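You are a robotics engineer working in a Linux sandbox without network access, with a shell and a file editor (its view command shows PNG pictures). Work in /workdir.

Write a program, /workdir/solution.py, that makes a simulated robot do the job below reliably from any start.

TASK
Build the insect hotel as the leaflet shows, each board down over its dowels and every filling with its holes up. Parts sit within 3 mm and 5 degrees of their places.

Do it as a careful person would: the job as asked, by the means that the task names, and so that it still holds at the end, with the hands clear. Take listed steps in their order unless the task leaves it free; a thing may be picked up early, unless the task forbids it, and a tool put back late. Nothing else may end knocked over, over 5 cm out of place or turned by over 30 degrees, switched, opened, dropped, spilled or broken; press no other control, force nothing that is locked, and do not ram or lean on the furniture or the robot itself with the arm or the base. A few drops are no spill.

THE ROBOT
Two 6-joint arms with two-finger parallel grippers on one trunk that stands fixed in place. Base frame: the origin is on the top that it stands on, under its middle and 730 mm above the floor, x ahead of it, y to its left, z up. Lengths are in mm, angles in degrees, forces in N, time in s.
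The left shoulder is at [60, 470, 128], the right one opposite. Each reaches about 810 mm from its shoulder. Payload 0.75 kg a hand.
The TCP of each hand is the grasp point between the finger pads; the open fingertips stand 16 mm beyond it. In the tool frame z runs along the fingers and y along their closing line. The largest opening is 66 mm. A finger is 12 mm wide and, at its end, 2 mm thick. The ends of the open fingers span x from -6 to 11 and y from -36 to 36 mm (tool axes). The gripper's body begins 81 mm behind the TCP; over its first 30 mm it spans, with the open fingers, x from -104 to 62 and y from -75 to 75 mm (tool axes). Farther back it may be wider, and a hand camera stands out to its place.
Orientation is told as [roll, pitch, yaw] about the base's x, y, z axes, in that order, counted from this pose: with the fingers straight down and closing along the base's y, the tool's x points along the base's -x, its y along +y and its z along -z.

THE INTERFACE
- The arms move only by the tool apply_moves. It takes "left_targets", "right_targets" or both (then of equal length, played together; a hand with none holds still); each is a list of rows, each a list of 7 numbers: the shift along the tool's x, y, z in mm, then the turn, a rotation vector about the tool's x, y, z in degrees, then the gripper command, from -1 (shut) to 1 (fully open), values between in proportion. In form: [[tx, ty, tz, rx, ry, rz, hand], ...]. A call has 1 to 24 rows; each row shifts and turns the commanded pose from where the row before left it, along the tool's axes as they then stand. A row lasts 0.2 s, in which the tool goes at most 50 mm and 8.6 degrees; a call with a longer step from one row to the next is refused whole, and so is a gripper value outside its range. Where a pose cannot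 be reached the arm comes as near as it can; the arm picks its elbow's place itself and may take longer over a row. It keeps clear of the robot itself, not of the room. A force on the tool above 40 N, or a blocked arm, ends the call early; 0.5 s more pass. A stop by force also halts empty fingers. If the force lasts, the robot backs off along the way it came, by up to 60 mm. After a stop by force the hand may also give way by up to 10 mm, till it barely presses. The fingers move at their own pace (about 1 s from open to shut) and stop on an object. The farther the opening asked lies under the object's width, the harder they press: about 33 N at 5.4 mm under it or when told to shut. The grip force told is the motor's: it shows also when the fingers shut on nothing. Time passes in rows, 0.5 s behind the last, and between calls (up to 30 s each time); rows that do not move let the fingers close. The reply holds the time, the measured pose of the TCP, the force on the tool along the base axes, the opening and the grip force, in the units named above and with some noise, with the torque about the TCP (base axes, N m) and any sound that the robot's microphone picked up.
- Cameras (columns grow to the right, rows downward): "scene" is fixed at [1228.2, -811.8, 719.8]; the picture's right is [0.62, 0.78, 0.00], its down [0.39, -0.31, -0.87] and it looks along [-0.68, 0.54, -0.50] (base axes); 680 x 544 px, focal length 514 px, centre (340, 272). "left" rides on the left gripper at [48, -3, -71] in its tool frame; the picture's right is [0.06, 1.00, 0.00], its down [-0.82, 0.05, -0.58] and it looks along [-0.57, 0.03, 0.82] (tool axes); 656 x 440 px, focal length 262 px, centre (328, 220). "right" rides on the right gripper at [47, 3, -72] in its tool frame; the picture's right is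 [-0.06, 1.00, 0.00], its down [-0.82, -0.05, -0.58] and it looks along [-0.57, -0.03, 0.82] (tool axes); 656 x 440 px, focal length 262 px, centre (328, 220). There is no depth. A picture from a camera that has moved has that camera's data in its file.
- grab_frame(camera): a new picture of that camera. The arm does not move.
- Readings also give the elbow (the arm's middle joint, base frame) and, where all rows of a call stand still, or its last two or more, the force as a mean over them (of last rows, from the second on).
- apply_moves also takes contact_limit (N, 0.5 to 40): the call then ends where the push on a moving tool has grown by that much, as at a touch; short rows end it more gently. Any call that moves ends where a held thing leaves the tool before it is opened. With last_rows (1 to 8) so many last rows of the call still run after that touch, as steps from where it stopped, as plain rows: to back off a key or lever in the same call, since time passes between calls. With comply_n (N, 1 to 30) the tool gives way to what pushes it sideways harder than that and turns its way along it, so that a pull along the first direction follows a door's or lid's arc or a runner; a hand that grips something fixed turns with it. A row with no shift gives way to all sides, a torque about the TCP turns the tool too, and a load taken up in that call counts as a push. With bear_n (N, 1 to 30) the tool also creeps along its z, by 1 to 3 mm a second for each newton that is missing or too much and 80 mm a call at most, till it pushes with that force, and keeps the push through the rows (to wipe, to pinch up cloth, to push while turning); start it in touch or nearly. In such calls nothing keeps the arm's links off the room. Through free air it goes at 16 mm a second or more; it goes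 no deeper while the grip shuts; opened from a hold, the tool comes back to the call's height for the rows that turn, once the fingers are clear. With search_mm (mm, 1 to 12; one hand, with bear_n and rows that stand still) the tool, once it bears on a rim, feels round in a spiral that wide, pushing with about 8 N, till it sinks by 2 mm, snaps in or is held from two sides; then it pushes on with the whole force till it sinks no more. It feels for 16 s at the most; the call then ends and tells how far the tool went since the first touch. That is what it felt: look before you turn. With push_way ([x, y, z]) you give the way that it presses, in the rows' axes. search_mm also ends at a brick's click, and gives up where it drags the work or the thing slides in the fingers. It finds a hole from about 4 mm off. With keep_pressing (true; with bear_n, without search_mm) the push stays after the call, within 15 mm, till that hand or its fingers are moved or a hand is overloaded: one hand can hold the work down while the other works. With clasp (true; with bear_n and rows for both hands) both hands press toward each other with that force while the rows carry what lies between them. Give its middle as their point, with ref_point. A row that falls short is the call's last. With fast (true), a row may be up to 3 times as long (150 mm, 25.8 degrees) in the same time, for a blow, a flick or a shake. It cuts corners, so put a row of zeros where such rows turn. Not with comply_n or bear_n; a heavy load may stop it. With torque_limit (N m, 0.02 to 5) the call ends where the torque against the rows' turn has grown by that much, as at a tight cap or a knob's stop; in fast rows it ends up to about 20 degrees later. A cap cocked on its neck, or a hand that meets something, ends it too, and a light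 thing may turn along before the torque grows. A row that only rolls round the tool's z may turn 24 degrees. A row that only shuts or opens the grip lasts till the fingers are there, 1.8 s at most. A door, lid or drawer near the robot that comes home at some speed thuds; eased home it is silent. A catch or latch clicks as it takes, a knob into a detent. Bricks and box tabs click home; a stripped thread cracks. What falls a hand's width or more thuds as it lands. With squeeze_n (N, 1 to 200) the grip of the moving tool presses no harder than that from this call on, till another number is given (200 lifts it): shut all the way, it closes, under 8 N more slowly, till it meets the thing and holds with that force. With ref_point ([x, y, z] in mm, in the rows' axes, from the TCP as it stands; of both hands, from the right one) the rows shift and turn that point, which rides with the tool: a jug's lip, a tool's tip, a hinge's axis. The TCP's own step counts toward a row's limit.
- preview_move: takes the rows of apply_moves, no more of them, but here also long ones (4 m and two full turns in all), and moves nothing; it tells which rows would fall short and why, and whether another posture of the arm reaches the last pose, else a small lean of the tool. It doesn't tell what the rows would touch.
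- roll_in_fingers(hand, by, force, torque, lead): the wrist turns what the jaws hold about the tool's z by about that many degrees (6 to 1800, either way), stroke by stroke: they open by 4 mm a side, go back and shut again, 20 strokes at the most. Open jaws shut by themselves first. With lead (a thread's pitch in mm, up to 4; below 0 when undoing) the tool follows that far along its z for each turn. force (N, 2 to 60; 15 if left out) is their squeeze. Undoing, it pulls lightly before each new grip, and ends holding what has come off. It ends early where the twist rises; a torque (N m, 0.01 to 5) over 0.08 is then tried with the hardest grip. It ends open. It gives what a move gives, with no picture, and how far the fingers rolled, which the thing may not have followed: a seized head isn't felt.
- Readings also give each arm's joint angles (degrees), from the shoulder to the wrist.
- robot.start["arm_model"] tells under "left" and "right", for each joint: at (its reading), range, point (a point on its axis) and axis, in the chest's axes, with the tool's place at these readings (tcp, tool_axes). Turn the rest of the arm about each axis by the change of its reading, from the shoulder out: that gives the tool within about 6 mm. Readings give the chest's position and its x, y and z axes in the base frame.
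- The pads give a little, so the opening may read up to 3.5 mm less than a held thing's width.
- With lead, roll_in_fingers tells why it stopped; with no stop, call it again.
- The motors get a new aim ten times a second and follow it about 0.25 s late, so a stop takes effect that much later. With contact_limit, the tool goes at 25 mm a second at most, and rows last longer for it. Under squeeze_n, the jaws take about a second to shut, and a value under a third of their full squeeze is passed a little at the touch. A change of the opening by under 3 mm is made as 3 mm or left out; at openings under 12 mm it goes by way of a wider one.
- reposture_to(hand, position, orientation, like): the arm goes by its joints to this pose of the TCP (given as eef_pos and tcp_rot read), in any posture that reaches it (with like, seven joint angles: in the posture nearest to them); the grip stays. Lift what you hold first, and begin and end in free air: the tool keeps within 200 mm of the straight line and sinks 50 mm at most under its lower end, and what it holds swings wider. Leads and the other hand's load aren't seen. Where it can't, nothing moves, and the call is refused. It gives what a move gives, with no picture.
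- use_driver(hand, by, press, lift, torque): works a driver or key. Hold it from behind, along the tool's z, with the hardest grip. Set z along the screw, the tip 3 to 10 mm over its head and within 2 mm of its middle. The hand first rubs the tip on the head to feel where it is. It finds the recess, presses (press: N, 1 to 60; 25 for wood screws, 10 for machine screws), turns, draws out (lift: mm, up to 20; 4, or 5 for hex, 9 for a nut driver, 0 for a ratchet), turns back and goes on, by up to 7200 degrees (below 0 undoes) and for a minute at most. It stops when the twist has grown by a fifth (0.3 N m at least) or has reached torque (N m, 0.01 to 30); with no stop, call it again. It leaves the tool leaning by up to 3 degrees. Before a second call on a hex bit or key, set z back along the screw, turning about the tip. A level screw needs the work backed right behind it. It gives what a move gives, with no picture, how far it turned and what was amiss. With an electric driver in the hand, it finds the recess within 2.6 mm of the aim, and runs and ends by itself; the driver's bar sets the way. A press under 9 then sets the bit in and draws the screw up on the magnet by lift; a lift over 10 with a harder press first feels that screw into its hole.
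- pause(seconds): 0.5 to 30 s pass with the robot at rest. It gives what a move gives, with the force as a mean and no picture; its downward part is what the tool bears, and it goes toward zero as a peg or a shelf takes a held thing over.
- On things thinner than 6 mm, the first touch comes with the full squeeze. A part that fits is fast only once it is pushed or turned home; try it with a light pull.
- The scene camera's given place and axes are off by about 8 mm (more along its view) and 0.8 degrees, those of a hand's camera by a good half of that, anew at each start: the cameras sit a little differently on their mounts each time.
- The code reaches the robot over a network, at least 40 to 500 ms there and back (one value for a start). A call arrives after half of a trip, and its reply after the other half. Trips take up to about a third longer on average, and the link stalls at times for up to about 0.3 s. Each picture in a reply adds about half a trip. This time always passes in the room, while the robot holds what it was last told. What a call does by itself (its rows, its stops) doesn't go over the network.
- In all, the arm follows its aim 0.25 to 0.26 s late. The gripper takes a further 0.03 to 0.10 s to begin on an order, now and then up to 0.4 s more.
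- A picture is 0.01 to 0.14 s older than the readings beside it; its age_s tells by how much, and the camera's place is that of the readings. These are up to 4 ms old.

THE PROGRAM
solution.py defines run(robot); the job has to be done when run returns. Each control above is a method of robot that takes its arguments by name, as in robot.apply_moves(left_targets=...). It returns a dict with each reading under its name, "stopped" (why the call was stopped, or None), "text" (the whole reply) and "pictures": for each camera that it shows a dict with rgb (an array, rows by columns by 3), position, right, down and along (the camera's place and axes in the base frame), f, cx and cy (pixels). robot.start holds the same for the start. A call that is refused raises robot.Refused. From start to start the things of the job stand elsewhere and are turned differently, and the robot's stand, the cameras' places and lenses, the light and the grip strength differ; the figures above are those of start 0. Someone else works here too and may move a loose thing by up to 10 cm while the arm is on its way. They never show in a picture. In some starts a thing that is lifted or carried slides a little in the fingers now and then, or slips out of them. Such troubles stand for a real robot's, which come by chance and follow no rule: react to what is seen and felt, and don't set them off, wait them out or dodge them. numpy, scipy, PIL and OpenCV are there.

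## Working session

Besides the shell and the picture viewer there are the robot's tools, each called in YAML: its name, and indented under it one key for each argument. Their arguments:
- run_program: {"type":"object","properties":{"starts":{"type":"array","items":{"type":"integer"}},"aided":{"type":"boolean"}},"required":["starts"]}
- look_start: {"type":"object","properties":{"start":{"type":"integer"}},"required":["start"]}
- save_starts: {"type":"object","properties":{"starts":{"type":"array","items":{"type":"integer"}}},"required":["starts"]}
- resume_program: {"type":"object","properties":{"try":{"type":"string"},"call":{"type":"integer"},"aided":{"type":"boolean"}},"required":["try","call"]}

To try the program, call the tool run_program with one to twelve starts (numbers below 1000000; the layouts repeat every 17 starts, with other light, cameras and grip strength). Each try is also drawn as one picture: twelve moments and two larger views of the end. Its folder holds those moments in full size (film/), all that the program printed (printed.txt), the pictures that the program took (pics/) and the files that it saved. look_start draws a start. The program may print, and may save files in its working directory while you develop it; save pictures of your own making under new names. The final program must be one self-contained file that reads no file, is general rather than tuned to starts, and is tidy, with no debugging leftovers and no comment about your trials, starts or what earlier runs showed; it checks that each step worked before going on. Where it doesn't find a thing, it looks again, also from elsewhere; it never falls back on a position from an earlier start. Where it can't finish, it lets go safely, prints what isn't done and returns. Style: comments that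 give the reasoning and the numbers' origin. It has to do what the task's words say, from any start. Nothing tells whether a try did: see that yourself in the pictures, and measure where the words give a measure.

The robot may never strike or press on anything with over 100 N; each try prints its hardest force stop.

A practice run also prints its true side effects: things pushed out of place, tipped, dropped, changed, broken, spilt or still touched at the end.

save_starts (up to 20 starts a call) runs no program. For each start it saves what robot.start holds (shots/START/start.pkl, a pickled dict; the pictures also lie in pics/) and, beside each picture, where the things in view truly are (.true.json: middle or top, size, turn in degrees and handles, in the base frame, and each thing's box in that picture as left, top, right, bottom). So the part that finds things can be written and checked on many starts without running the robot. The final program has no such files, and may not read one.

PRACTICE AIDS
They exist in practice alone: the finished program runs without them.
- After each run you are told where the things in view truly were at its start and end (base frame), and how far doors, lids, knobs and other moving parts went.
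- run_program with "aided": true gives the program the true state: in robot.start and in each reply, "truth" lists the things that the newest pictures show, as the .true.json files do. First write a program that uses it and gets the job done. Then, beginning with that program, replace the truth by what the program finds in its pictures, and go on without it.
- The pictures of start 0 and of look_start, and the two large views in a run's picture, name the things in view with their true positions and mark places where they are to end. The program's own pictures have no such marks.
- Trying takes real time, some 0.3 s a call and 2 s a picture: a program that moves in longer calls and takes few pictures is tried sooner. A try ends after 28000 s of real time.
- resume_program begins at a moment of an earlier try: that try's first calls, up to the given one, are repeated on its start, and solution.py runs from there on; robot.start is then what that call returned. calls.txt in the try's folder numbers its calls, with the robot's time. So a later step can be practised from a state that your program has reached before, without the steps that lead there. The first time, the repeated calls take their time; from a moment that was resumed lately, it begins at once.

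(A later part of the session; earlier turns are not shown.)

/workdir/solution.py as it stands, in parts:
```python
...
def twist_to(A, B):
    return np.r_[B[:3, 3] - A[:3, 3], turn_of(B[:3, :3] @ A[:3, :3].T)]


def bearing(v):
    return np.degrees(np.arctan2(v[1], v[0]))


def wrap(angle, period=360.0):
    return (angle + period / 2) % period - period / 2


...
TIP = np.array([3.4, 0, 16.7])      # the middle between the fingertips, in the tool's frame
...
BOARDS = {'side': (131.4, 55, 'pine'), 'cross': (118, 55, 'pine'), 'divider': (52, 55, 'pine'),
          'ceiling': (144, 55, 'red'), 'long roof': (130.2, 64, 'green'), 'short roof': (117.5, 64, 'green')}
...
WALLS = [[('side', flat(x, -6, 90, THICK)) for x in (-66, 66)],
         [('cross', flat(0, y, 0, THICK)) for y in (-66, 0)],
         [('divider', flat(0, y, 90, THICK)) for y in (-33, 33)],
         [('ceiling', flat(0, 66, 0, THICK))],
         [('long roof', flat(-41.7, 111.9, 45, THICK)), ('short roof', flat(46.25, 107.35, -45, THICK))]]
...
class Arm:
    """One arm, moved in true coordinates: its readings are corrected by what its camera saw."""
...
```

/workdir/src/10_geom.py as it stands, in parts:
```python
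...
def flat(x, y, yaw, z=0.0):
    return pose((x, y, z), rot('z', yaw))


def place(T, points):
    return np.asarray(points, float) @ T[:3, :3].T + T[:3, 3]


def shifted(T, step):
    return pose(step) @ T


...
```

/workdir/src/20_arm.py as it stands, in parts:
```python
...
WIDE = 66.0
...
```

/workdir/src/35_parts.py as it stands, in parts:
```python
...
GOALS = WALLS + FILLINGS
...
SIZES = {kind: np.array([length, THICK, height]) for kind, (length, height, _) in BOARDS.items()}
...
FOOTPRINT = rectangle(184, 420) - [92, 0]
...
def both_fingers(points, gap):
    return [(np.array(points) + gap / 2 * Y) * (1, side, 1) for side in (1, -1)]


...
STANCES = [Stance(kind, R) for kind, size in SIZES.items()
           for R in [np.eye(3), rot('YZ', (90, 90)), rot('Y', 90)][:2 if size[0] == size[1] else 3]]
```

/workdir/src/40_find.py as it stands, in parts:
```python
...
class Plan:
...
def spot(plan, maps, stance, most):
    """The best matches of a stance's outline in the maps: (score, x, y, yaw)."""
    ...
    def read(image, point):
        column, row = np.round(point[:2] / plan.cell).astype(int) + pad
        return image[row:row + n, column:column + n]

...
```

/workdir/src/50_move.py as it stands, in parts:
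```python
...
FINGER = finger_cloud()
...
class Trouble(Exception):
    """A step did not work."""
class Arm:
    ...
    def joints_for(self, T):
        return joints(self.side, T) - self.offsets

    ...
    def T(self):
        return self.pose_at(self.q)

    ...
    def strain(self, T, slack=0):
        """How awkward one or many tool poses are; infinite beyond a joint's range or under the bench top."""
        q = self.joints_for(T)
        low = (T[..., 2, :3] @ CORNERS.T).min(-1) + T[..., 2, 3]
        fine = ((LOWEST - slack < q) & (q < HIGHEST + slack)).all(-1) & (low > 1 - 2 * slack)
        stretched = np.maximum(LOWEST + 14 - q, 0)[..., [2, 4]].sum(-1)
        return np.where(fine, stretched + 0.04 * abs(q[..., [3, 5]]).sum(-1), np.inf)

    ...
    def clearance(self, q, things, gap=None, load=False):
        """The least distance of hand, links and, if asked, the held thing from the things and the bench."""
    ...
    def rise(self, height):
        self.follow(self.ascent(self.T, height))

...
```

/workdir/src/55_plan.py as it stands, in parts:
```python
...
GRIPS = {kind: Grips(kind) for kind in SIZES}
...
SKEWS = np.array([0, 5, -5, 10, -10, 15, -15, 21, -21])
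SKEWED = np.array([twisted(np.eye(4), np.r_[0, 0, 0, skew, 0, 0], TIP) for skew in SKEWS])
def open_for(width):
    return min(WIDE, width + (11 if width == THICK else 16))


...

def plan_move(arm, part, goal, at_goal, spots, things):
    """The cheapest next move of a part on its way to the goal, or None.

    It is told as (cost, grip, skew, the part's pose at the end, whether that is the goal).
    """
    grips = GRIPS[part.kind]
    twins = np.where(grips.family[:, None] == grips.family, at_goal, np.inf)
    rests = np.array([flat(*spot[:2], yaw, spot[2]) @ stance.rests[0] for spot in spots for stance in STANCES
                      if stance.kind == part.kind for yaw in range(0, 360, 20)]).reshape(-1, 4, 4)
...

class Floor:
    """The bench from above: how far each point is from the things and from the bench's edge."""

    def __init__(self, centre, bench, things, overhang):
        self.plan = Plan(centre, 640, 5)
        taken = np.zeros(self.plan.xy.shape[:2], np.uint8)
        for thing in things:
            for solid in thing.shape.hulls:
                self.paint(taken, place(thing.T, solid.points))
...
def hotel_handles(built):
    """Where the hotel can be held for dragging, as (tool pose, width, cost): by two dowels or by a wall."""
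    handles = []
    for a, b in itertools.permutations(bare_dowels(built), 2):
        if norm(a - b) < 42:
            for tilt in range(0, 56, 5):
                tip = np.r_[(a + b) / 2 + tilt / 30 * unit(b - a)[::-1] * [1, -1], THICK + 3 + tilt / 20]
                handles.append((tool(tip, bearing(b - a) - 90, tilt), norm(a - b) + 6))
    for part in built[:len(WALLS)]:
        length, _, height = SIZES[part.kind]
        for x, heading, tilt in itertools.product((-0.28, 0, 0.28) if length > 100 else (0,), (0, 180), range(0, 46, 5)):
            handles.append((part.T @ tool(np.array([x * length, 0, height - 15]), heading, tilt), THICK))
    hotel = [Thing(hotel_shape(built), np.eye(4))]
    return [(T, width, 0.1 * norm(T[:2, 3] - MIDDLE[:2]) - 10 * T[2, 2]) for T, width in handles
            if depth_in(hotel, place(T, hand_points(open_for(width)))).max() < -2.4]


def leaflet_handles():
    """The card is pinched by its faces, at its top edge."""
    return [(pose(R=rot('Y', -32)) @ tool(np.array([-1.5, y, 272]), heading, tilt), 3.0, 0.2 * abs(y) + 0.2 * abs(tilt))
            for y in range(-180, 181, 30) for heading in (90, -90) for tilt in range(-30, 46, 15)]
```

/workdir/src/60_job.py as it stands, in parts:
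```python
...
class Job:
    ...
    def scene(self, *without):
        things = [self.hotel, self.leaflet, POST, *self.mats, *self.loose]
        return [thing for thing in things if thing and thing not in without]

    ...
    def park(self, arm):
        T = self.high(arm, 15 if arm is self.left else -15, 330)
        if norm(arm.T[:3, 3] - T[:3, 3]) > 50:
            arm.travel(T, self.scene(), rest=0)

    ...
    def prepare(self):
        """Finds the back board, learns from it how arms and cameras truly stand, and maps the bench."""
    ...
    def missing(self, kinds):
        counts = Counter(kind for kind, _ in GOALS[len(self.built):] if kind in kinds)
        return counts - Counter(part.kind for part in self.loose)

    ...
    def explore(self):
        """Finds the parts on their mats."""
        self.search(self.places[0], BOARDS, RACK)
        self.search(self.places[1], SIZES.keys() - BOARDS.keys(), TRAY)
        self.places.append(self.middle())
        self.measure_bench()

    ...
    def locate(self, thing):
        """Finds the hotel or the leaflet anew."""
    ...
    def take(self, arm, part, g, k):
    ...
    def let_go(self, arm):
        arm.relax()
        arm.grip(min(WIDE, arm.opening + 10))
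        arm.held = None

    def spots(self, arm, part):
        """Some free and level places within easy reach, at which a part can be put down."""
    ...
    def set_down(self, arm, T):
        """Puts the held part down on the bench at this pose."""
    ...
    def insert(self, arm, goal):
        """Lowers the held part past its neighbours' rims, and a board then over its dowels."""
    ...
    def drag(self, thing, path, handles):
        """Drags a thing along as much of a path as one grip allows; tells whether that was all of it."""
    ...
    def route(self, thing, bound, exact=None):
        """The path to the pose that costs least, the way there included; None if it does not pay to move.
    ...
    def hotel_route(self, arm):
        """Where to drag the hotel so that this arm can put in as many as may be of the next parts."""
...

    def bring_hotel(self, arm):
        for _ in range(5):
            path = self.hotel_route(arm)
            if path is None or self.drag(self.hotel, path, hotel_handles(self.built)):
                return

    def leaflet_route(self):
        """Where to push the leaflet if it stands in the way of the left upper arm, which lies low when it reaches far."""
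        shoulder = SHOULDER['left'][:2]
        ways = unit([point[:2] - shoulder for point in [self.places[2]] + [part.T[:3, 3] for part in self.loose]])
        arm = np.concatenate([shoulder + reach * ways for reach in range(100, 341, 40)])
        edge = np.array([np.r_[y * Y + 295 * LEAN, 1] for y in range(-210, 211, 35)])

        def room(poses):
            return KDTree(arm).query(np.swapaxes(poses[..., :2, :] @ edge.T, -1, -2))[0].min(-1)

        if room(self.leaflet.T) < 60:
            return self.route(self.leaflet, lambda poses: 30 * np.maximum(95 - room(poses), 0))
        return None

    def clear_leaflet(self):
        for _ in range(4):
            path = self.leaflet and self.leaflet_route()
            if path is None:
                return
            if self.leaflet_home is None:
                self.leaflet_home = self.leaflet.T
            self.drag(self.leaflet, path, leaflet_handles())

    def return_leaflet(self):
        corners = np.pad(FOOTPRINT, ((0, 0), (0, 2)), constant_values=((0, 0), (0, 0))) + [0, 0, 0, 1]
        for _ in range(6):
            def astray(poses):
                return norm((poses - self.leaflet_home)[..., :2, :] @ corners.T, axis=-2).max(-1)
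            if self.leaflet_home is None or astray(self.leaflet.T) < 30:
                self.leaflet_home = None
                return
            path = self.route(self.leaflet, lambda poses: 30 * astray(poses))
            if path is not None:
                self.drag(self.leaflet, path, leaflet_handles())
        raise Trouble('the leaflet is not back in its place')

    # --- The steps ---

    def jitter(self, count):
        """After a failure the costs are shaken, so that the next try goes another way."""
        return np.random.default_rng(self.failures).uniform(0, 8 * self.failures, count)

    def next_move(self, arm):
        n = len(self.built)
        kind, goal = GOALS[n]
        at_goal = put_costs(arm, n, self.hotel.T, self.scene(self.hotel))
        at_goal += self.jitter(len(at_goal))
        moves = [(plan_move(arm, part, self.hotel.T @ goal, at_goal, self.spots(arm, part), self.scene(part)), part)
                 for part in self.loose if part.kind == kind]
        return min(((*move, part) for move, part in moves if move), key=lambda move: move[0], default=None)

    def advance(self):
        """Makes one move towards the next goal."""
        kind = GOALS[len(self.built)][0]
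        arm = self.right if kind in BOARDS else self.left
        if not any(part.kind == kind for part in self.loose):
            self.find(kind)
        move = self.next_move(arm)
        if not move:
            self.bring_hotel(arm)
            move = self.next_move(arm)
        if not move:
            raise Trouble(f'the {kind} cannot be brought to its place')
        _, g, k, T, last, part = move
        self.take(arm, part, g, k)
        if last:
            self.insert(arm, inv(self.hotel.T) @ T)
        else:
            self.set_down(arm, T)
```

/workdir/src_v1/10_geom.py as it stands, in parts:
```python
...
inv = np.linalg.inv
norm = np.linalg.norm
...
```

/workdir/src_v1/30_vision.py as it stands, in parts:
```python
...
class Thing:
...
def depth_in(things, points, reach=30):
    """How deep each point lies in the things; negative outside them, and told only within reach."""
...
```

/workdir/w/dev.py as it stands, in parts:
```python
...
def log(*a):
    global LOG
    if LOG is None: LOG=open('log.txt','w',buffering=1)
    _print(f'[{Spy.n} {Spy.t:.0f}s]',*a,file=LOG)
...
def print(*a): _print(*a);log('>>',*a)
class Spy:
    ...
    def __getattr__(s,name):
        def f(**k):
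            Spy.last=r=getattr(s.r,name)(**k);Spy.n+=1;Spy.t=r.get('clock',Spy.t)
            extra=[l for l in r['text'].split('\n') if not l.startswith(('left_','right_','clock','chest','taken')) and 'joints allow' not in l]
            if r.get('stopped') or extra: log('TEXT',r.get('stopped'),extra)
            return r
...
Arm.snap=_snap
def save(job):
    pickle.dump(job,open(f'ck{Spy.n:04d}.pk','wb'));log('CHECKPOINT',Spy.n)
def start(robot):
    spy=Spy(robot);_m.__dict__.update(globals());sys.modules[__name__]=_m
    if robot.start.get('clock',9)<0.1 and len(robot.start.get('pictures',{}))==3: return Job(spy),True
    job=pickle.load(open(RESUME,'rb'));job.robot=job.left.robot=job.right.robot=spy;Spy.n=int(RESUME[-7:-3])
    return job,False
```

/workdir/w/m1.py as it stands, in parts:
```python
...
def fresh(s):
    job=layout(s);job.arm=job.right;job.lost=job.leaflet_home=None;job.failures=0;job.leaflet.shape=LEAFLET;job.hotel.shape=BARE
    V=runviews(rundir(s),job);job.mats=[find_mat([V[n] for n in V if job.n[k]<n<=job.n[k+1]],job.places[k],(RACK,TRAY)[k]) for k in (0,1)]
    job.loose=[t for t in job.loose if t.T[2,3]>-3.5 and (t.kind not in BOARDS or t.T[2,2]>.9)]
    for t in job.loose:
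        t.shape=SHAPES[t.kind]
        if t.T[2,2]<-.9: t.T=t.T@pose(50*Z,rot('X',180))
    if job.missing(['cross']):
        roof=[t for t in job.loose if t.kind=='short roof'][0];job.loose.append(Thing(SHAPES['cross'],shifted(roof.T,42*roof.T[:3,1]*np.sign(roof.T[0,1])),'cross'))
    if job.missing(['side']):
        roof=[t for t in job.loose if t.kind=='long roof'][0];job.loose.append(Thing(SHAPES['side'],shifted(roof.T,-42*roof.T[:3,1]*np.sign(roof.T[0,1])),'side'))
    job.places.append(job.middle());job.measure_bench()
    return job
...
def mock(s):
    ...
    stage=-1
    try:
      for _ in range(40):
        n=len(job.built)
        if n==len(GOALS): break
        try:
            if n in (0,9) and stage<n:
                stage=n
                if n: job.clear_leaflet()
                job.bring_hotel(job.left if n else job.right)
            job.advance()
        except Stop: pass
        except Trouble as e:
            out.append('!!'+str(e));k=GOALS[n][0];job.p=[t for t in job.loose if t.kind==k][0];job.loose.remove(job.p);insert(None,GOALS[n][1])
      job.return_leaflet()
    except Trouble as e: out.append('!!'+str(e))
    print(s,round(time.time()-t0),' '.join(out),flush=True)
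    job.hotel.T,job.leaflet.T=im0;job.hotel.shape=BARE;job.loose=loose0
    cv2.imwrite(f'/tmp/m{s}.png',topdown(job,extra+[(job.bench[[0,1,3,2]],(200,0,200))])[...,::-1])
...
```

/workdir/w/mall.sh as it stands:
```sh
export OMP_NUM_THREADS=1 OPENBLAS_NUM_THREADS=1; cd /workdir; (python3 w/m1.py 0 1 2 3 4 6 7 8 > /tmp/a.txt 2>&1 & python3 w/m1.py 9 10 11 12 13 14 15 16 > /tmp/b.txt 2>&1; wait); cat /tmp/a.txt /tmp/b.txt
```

```bash
cd /workdir; python3 - <<'E'
p='src/55_plan.py';s=open(p).read()
s=s.replace("THICK + 3 + tilt / 20]","THICK + 2 + tilt / 12]").replace(".max() < -2.4]",".max() < -1.6]").replace("norm(a - b) < 42","norm(a - b) < 51")
a=s.index("def plan_move(");b=s.index("class Floor")
s=s[:a]+'''class Move:
    """A part is taken by a grip, with a skew, and put at T: in the hotel if this is its last move."""

    def __init__(self, part, cost, grip, skew, T, last):
        self.part, self.cost, self.grip, self.skew, self.T, self.last = part, cost, grip, skew, T, last


class Planner:
    """Finds a part's way to its goal, by way of resting poses at some free spots if need be."""

    def __init__(self, arm, part, goal, at_goal, spots, things):
        self.arm, self.part, self.goal, self.things = arm, part, goal, things
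        self.grips = grips = GRIPS[part.kind]
        self.twins = np.where(grips.family[:, None] == grips.family, at_goal, np.inf).argmin(1)
        self.rests = np.array([flat(*spot[:2], yaw, spot[2]) @ stance.rests[0] for spot in spots for stance in STANCES
                               if stance.kind == part.kind for yaw in range(0, 360, 20)]).reshape(-1, 4, 4)
        at_rest = np.full((len(self.rests), len(grips.T)), np.inf)
        for costs, rest in zip(at_rest, self.rests):
            level = abs(grips.T[:, :3, 1] @ rest[2, :3]) < 0.1
            holds = rest @ grips.T[level]
            costs[level] = (arm.strain(shifted(holds, -4 * Z)) + arm.strain(holds, -3)
                            + grips.cost[level] + 30 * (1 - rest[2, 2]))
        # Working back from the goal: the cost of going on from each resting pose and grip, with so many moves to come.
        self.onward = [np.where(grips.family >= 0, at_goal[self.twins], np.inf)[None]]
        self.onward[0][0, grips.family[self.twins] != grips.family] = np.inf
        for _ in range(3):
            self.onward.append(at_rest + (at_rest + self.onward[-1].min(0, initial=np.inf)).min(1)[:, None])
        self.known = {}

    def room(self, T, g):
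        return self.arm.clearance(self.arm.joints_for(T), self.things, open_for(self.grips.width[g]))

    def leads_on(self, rest, g, moves):
        if not np.isfinite(self.onward[moves][rest, g]) or self.room(self.rests[rest] @ self.grips.T[g], g) < 5:
            return False
        if (rest, moves) not in self.known:
            self.known[rest, moves] = self.cheapest(self.rests[rest], moves - 1)
        return self.known[rest, moves] is not None

    def cheapest(self, T, moves):
        """The best move from this pose after which so many more are needed, or None."""
        grips, best = self.grips, None
        picks = (T @ grips.T)[:, None] @ SKEWED
        # Fingers that close at a slant have to lever the part off the bench.
        totals = (self.arm.strain(picks) + 1.5 * abs(SKEWS) + 40 * abs(picks[..., 2, 1]) + 1000 * moves
                  + (grips.cost + self.onward[moves].min(0, initial=np.inf))[:, None])
        for g, k in zip(*np.unravel_index(np.argsort(totals, None)[:500], totals.shape)):
            limit = best.cost if best else np.inf
            if totals[g, k] >= limit:
                break
            fingers = place(picks[g, k], np.concatenate(both_fingers(FINGER, open_for(grips.width[g]))))
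            if depth_in([Thing(self.part.shape, T)], fingers).max() > -min(2, (WIDE - grips.width[g]) / 3):
                continue
            room = self.room(picks[g, k], g)
            cost = totals[g, k] + 5 * max(6 - room, 0)
            if room > 1.2 and cost < limit:
                if moves == 0:
                    best = Move(self.part, cost, g, k, self.goal @ grips.T[self.twins[g]] @ inv(grips.T[g]), True)
                for rest in np.argsort(self.onward[moves][:, g])[:12] if moves else ():
                    if self.leads_on(rest, g, moves):
                        best = Move(self.part, cost, g, k, self.rests[rest], False)
                        break
        return best

    def first_move(self):
        return next(filter(None, (self.cheapest(self.part.T, moves) for moves in range(4))), None)


'''+s[b:]
s=s.replace('''        self.onward = [np.where(grips.family >= 0, at_goal[self.twins], np.inf)[None]]
        self.onward[0][0, grips.family[self.twins] != grips.family] = np.inf
''','''        self.onward = [np.where(grips.family[self.twins] == grips.family, at_goal[self.twins], np.inf)[None]]
''')
open(p,'w').write(s)
p='src/60_job.py';s=open(p).read()
a=s.index("        moves = [(plan_move(");b=s.index("    def advance(")
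s=s[:a]+'''        moves = [Planner(arm, part, self.hotel.T @ goal, at_goal, self.spots(arm, part), self.scene(part)).first_move()
                 for part in self.loose if part.kind == kind]
        return min(filter(None, moves), key=lambda move: move.cost, default=None)

'''+s[b:]
a=s.index("        _, g, k, T, last, part = move")
s=s[:a]+'''        self.take(arm, move.part, move.grip, move.skew)
        if move.last:
            self.insert(arm, inv(self.hotel.T) @ move.T)
        else:
            self.set_down(arm, move.T)

    def lay_aside(self, arm):
        """Puts the held part down at a free spot, upright if that can be done."""
        rests = [flat(*spot[:2], yaw, spot[2]) @ rest for spot in self.spots(arm, arm.held) for stance in STANCES
                 if stance.kind == arm.held.kind for rest in stance.rests for yaw in range(0, 360, 15)]
        holds = np.reshape(rests, (-1, 4, 4)) @ inv(arm.held.T)
        costs = arm.strain(holds, -3) + 100 * (1 - np.reshape(rests, (-1, 4, 4))[:, 2, 2])
        for n in np.argsort(costs)[:np.isfinite(costs).sum()]:
            if arm.clearance(arm.joints_for(holds[n]), self.scene()) > 5:
                return self.set_down(arm, rests[n])
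        raise Trouble('there is nowhere to put the part down')

    def recover(self):
        """Gets the hand free and empty, and looks where the hotel is."""
        arm = self.arm
        if arm.held and arm.opening < abs(arm.held.T[1, :3]) @ SIZES[arm.held.kind] / 2:
            arm.held, self.lost = None, arm.T[:3, 3]
        if not arm.held and arm.gap == 0:
            self.let_go(arm)
        arm.rise(max(190 - arm.T[2, 3], 1))
        if arm.held:
            self.lay_aside(arm)
        arm.gap = WIDE
        self.locate(self.hotel)

    def persist(self, step, done):
        """Repeats a step till it is done; after trouble, from a clean state."""
        self.failures, upset = 0, False
        for _ in range(14):
            if done():
                return
            try:
                if upset:
                    self.recover()
                upset = False
                step()
            except Trouble as trouble:
                print('TROUBLE', len(self.built), trouble)
                self.failures, upset, self.trouble = self.failures + 1, True, trouble
        if not done():
            raise self.trouble
'''
open(p,'w').write(s)
E
sed -i 's/t.T\[2,3\]>-3.5 and (t.kind not in BOARDS or t.T\[2,2\]>.9)/t.kind not in BOARDS or t.T[2,2]>.9/' w/m1.py; bash w/mall.sh
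```

```text
0 16 <Hl 19/26 t30 w56> <Hl 8/8 t20 w32> si20 si25 cr21 cr31/5 di20 di26 <Hl 13/13 t25 w12> ce20 lo6 sh36 <Hl 7/7 t40 w12> bl24 bl20 br20 br20~ br20~ br25 re21 re20 re20 re20 lo29
1 11 <Hr 7/7 t15 w32> si20 si20 cr20 cr20/5 di20 di20 ce20 lo21 sh21 <Hr 8/8 t0 w12> bl24 bl20 br34 br34 re24 re21 re43 re20~ re20 lo28
2 12 <Hr 16/16 t20 w32> si39 si20 cr20 cr20 di21 di20 ce20 lo20 sh20 <Ll 31/31 t32 w3> bl21 bl38/15 br31 br41 re20 re30 re35 re44/5 lo40 <Ll 31/31 t32 w3>
3 13 <Hr 5/5 t5 w32> si20 si25 cr20 cr10/5 di20 di21 ce20 lo20 sh20 <Hr 14/14 t0 w12> bl20 bl24 br35 br30 re20 re20 re41 re41~ re20 lo44
4 10 <Hr 16/16 t5 w32> si20 si25 cr21 cr21 di21 di21 ce21 lo21 sh20 <Ll 29/29 t32 w3> <Hr 7/7 t0 w12> bl25 bl44 br20 br34/-15 re20 re20 re20 re46 lo31 <Ll 29/29 t32 w3>
6 9 <Hr 14/14 t40 w32> si20 si35 cr20 cr25/15 di20 di30/5 ce20 lo20 <Hr 10/10 t35 w12> sh31/10 <Lr 3/3 t35 w3> <Hr 6/6 t35 w12> bl40 bl47/-15~ bl20 br25 br35 re40 re37 re49~ re40 (none) lo31 <Lr 3/3 t35 w3>
7 10 <Hr 8/8 t0 w32> si21 si30 cr20 cr20 di21 di21 ce20 lo21 sh21 <Ll 34/34 t32 w3> bl26 bl37 br21 br21 re20 re20 re20 re30 lo30/-10 <Ll 33/33 t32 w3>
8 9 <Hr 9/9 t5 w32> si20 si26 cr21 cr20 di21 di21 ce21 lo21 sh20 <Ll 33/33 t32 w3> bl41 bl20 br26 br41~ br25 re25 re19 re19 re41~ re20 lo30 <Ll 33/33 t32 w3>
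9 18 <Hl 8/8 t45 w32> si20 si30 cr35 cr15/21 di26 di31/5 ce21 lo16 sh20/10 <Hr 8/8 t15 w12> bl40 bl20 br34 br22 re25 re20 re19 re10~ re56/21~ re20 lo29
10 11 <Hl 10/10 t45 w28> si21 si35 cr21 cr10/21 di20 di26/5 <Hr 13/13 t35 w12> ce21 lo5 sh20/10 <Hr 9/9 t25 w12> bl40 bl20 br40 br51 re25 re24 re19 re43 !!the log cannot be brought to its place
11 12 <Hr 6/6 t5 w32> si20 si24 cr19 cr20 di21 di20 ce21 lo21 sh20 <Ll 28/28 t32 w3> <Hr 9/9 t5 w12> bl21 bl31 br35 br35/21 re20 re21 re20 re50/-5~ re20 lo30 <Ll 29/29 t32 w3>
12 10 <Hr 5/5 t25 w32> si20 si40 cr40 cr20/15 di35 di35 ce20 lo15 sh20/5 <Ll 5/5 t43 w3> <Hr 6/6 t15 w12> bl39 bl20 br35 br45/5 re25 re23 re46 re43 lo29 <Lr 5/5 t43 w3>
13 10 <Hr 8/8 t5 w32> si20 si25 cr21 cr20 di21 di20 ce20 lo20 sh20 <Ll 31/31 t32 w3> bl26 bl30 br21 br45 re20 re20 re45 re41~ re20 lo30 <Ll 31/31 t32 w3>
14 12 <Hr 17/17 t50 w46> si20 si31 cr20 cr10/10 di20 di25 ce26 lo21 <Hr 11/11 t45 w12> sh30 <Hr 7/7 t20 w12> bl29 bl20 br34 br15/5 re20 re20 re19 re26 lo29
15 10 <Hr 15/15 t40 w46> si19 si40 cr30 cr15/5 di25 di20 ce20 lo20 sh20 <Hr 6/6 t10 w12> bl20 bl19 br54/10 br50~ br20 re18 re21 re19 re47/-21 lo29
16 10 <Hr 3/3 t5 w32> si20 si30 cr35 cr20 di25 di21 ce20 lo20 sh20 <Hr 5/5 t10 w12> bl45 bl31/-5 br34 br33 re30 re24 re46/-21 re20/-5~ re20 lo31
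```

```bash
cd /workdir; python3 - <<'E'
p='src/60_job.py';s=open(p).read()
a=s.index("    def bring_hotel(");b=s.index("    def leaflet_route(")
s=s[:a]+'''    def bring_hotel(self):
        path = self.hotel_route(self.worker())
        return path is None or self.drag(self.hotel, path, hotel_handles(self.built))

'''+s[b:]
a=s.index("    def clear_leaflet(");b=s.index("    # --- The steps")
s=s[:a]+'''    def clear_leaflet(self):
        path = self.leaflet and self.leaflet_route()
        if path is not None:
            self.leaflet_home = self.leaflet.T if self.leaflet_home is None else self.leaflet_home
            self.drag(self.leaflet, path, leaflet_handles())
        return path is None

    def return_leaflet(self):
        def astray(poses):
            corners = np.c_[FOOTPRINT, np.zeros(4), np.ones(4)].T
            return norm((poses - self.leaflet_home)[..., :2, :] @ corners, axis=-2).max(-1)

        if self.leaflet_home is None or astray(self.leaflet.T) < 28:
            self.leaflet_home = None
            return True
        path = self.route(self.leaflet, lambda poses: 30 * astray(poses))
        if path is None:
            raise Trouble('the way back is barred for the leaflet')
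        self.drag(self.leaflet, path, leaflet_handles())
        return False

'''+s[b:]
s=s.replace('''    def next_move(self, arm):''','''    def worker(self):
        """The boards stand on the robot's right, the fillings on its left."""
        return self.right if len(self.built) < len(WALLS) else self.left

    def next_move(self, arm):''')
s=s.replace('''        kind = GOALS[len(self.built)][0]
        arm = self.right if kind in BOARDS else self.left
''','''        kind, arm = GOALS[len(self.built)][0], self.worker()
''').replace('"""Makes one move towards the next goal."""','"""Makes one move towards the next goal; tells whether its part is built in."""')
s=s.replace("            self.bring_hotel(arm)\n","            self.bring_hotel()\n").replace('''            self.set_down(arm, move.T)
''','''            self.set_down(arm, move.T)
        return move.last
''')
a=s.index("    def persist(")
s=s[:a]+'''    def persist(self, step):
        """Repeats a step till it tells that it is done; after trouble, from a clean state."""
        self.failures, trouble = 0, None
        for _ in range(14):
            try:
                if trouble:
                    self.recover()
                trouble = None
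                if step():
                    return
            except Trouble as error:
                print('TROUBLE', len(self.built), error)
                self.failures, trouble = self.failures + 1, error
        raise trouble or Trouble('the step does not come to an end')

    def build(self):
        while len(self.built) < len(GOALS):
            if len(self.built) == len(WALLS):
                self.persist(self.clear_leaflet)
            if len(self.built) in (0, len(WALLS)):
                self.persist(self.bring_hotel)
            self.persist(self.advance)
'''
open(p,'w').write(s)
p='w/m1.py';s=open(p).read()
s=s.replace("if n: job.clear_leaflet()","while n and not job.clear_leaflet(): pass").replace("job.bring_hotel(job.left if n else job.right)","while not job.bring_hotel(): pass").replace("      job.return_leaflet()","      while not job.return_leaflet(): pass")
open(p,'w').write(s)
p='w/dev.py';s=open(p).read()
s=s.replace("def save(job):",'''_sink=Arm.sink
def sink(s,depth,*a):
    T=s.T;r=_sink(s,depth,*a);log(s.side[0],'sink',round(depth,1),r,twist_to(T,s.T),'F',s.force);return r
Arm.sink=sink
_grip=Arm.grip
def grip(s,gap,**k): _grip(s,gap,**k);log(s.side[0],'grip',round(gap,1),s.opening)
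Arm.grip=grip
_persist=Job.persist
def persist(s,step):
    log('STEP',step.__name__,len(s.built));_persist(s,step);save(s)
    if len(s.built)>=globals().get('UPTO',99): raise Trouble('UPTO')
Job.persist=persist
_take=Job.take
def take(s,arm,part,g,k):
    G=GRIPS[part.kind];log('TAKE',part.kind,part.T[:3,3],part.T[:3,2],'grip',g,place(G.T[g],TIP),'way',(part.T@G.T[g])[:3,2],'skew',SKEWS[k],'fam',G.family[g]);_take(s,arm,part,g,k)
Job.take=take
_aim=Job.aim
def aim(s,arm,*a):
    r=_aim(s,arm,*a);kind,goal=GOALS[len(s.built)];P=inv(s.hotel.T)@arm.T@arm.held.T
    log('AIM foot',P[:3,3]-goal[:3,3],'up',np.degrees(P[:2,2]),'yaw',round(wrap(bearing(P[:,0])-bearing(goal[:,0]),90),1),'max',round(r,1));return r
Job.aim=aim
def save(job):''')
s=s.replace("if r.get('stopped') or extra: log","if r.get('stopped') or extra: log")
open(p,'w').write(s)
E
cat > w/e5.py <<'E'
def run(robot):
    job,new=start(robot)
    try:
        if new:
            job.prepare();job.explore();save(job);print(len(job.loose),dict(job.missing(SIZES)),len(job.mats))
        job.build();job.persist(job.return_leaflet);job.park(job.left);job.park(job.right)
    except Trouble as e: print('END',e)
E
cat > w/mk.sh <<'E'
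#!/bin/bash
# mk.sh experiment.py [checkpoint] [upto]
cd /workdir; cat src/*.py w/dev.py $1 > solution.py; echo "RESUME='/workdir/$2';UPTO=${3:-99}" >> solution.py; python3 -m py_compile solution.py && echo ok
E
w/mk.sh w/e5.py x 3
```

```text
ok
```

run_program:
  starts: [1,2]

```text
start 1: the program crashed; ended at 264 s after 127 calls; force stops 0; side effects: ih floor is still touched; picture: runs/017_start1/film.png
truly, at the start (base frame, mm): hotel back board middle [515.0, -78.0, 12.0], turned 85.0 degrees; hotel side board middle [573.0, -426.0, 37.0], turned 88.0 degrees; hotel side board middle [405.0, -420.0, 37.0], turned 88.0 degrees; hotel cross board middle [489.0, -423.0, 37.0], turned 88.0 degrees; hotel cross board middle [657.0, -429.0, 37.0], turned 88.0 degrees; hotel divider middle [596.0, -294.0, 37.0], turned 88.0 degrees; hotel divider middle [486.0, -290.0, 37.0], turned 88.0 degrees; hotel ceiling board middle [531.0, -424.0, 37.0], turned 88.0 degrees; long roof board middle [447.0, -421.0, 41.0], turned 88.0 degrees; short roof board middle [615.0, -427.0, 41.0], turned 88.0 degrees; drilled nest block middle [538.0, 75.0, 31.0], turned 101.0 degrees; drilled nest block middle [542.0, 331.0, 34.0], turned 97.0 degrees; clay nest brick middle [646.0, 347.0, 34.0], turned -156.0 degrees; clay nest brick middle [623.0, 264.0, 34.0], turned 150.0 degrees; reed bundle middle [352.0, 261.0, 13.0], turned -83.0 degrees; reed bundle middle [546.0, 160.0, 34.0], turned -97.0 degrees
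truly, at the end (base frame, mm): hotel back board middle [453.0, -127.0, 12.0], turned 84.0 degrees; hotel side board middle [511.0, -67.0, 40.0], turned -6.0 degrees; hotel side board middle [496.0, -198.0, 40.0], turned -6.0 degrees; hotel cross board middle [488.0, -424.0, 130.0], turned 88.0 degrees; hotel cross board middle [657.0, -429.0, 37.0], turned 88.0 degrees; hotel divider middle [596.0, -294.0, 37.0], turned 88.0 degrees; hotel divider middle [486.0, -290.0, 37.0], turned 88.0 degrees; hotel ceiling board middle [531.0, -424.0, 37.0], turned 88.0 degrees; long roof board middle [447.0, -421.0, 41.0], turned 88.0 degrees; short roof board middle [615.0, -427.0, 41.0], turned 88.0 degrees; drilled nest block middle [538.0, 75.0, 31.0], turned 101.0 degrees; drilled nest block middle [542.0, 331.0, 34.0], turned 97.0 degrees; clay nest brick middle [646.0, 347.0, 34.0], turned -156.0 degrees; clay nest brick middle [623.0, 264.0, 34.0], turned 150.0 degrees; reed bundle middle [352.0, 261.0, 13.0], turned -83.0 degrees; reed bundle middle [546.0, 160.0, 34.0], turned -97.0 degrees
18 {} 2
RESULT side [-0.9 -0.1  0.4  0.1  0.7  0.3] 0.8517003754385115
RESULT side [-0.6 -0.2 -0.1 -0.1  0.6  0. ] 0.3178520660110564
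Traceback (most recent call last):
  File "solution.py", line 1997, in run
    job.build();job.persist(job.return_leaflet);job.park(job.left);job.park(job.right)
    ~~~~~~~~~^^
  File "solution.py", line 1916, in build
    self.persist(self.advance)
    ~~~~~~~~~~~~^^^^^^^^^^^^^^
  File "solution.py", line 1973, in persist
    log('STEP',step.__name__,len(s.built));_persist(s,step);save(s)
                                           ~~~~~~~~^^^^^^^^
  File "solution.py", line 1903, in persist
    if step():
       ~~~~^^
  File "solution.py", line 1866, in advance
    self.insert(arm, inv(self.hotel.T) @ move.T)
    ~~~~~~~~~~~^^^^^^^^^^^^^^^^^^^^^^^^^^^^^^^^^
  File "solution.py", line 1629, in insert
    gates = [(rim + 3, 42, aside)] * (rim > 0) + [(THICK + 3, 3, 0)] * (kind in BOARDS)
            ~~~~~~~~~~~~~~~~~~~~~~~^~~~~~~~~~~
TypeError: can't multiply sequence by non-int of type 'numpy.bool'

start 2: the program ran to its end; ended at 582 s after 249 calls; force stops 0; side effects: ih back is still touched; picture: runs/017_start2/film.png
truly, at the start (base frame, mm): hotel back board middle [369.0, 51.0, 12.0], turned -49.0 degrees; hotel side board middle [198.0, -256.0, 37.0], turned 39.0 degrees; hotel side board middle [92.0, -126.0, 37.0], turned 39.0 degrees; hotel cross board middle [145.0, -191.0, 37.0], turned 39.0 degrees; hotel cross board middle [251.0, -321.0, 37.0], turned 39.0 degrees; hotel divider middle [312.0, -187.0, 37.0], turned 39.0 degrees; hotel divider middle [242.0, -101.0, 37.0], turned 39.0 degrees; hotel ceiling board middle [171.0, -224.0, 37.0], turned 39.0 degrees; long roof board middle [118.0, -159.0, 41.0], turned 39.0 degrees; short roof board middle [225.0, -289.0, 41.0], turned 39.0 degrees; drilled nest block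 middle [664.0, 65.0, 31.0], turned 88.0 degrees; drilled nest block middle [684.0, 277.0, 34.0], turned 162.0 degrees; clay nest brick middle [722.0, 216.0, 34.0], turned 46.0 degrees; clay nest brick middle [546.0, 301.0, 34.0], turned 130.0 degrees; reed bundle middle [686.0, 165.0, 34.0], turned -79.0 degrees; reed bundle middle [563.0, 16.0, 25.0], turned 170.0 degrees
truly, at the end (base frame, mm): hotel back board middle [404.0, -2.0, 12.0], turned -112.0 degrees; hotel side board middle [196.0, -258.0, 37.0], turned 40.0 degrees; hotel side board middle [88.0, -129.0, 37.0], turned 40.0 degrees; hotel cross board middle [142.0, -194.0, 37.0], turned 40.0 degrees; hotel cross board middle [250.0, -322.0, 37.0], turned 40.0 degrees; hotel divider middle [309.0, -187.0, 37.0], turned 40.0 degrees; hotel divider middle [238.0, -103.0, 37.0], turned 40.0 degrees; hotel ceiling board middle [169.0, -226.0, 37.0], turned 40.0 degrees; long roof board middle [115.0, -161.0, 41.0], turned 40.0 degrees; short roof board middle [223.0, -290.0, 41.0], turned 40.0 degrees; drilled nest block middle [664.0, 65.0, 31.0], turned 88.0 degrees; drilled nest block middle [684.0, 277.0, 34.0], turned 162.0 degrees; clay nest brick middle [722.0, 216.0, 34.0], turned 46.0 degrees; clay nest brick middle [546.0, 301.0, 34.0], turned 130.0 degrees; reed bundle middle [686.0, 165.0, 34.0], turned -79.0 degrees; reed bundle middle [563.0, 16.0, 25.0], turned 170.0 degrees
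18 {} 2
TROUBLE 0 the hotel is not where it was
TROUBLE 0 the right arm stopped: stopped in row 4 (right hand): the held thing left the tool; the commanded pose is now the measured one
TROUBLE 0 the left arm stopped: stopped in row 4 (left hand): the held thing left the tool; the commanded pose is now the measured one
TROUBLE 0 the right arm stopped: stopped in row 7 (right hand): the held thing left the tool; the commanded pose is now the measured one
TROUBLE 0 the left arm stopped: stopped in row 6 (left hand): the held thing left the tool; the commanded pose is now the measured one
TROUBLE 0 the right arm stopped: stopped in row 5 (right hand): the held thing left the tool; the commanded pose is now the measured one
TROUBLE 0 the right arm stopped: stopped in row 5 (right hand): the held thing left the tool; the commanded pose is now the measured one
TROUBLE 0 the left arm stopped: stopped in row 7 (left hand): the held thing left the tool; the commanded pose is now the measured one
TROUBLE 0 the right arm stopped: stopped in row 5 (right hand): the held thing left the tool; the commanded pose is now the measured one
TROUBLE 0 the right arm stopped: stopped in row 3 (right hand): the held thing left the tool; the commanded pose is now the measured one
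TROUBLE 0 the right arm stopped: stopped in row 5 (right hand): the held thing left the tool; the commanded pose is now the measured one
TROUBLE 0 the right arm stopped: stopped in row 4 (right hand): the held thing left the tool; the commanded pose is now the measured one
TROUBLE 0 the right arm stopped: stopped in row 3 (right hand): the held thing left the tool; the commanded pose is now the measured one
TROUBLE 0 the right arm stopped: stopped in row 9 (right hand): the held thing left the tool; the commanded pose is now the measured one
END the right arm stopped: stopped in row 9 (right hand): the held thing left the tool; the commanded pose is now the measured one
```

```bash
cd /workdir && ls && wc -l src/*.py w/dev.py w/e5.py
```

```text
__pycache__
pics
runs
shots
solution.py
src
src_v1
start0
w
    91 src/10_geom.py
    54 src/20_arm.py
   245 src/30_vision.py
   133 src/35_parts.py
   330 src/40_find.py
   261 src/50_move.py
   222 src/55_plan.py
   580 src/60_job.py
    75 w/dev.py
     7 w/e5.py
  1998 total
```

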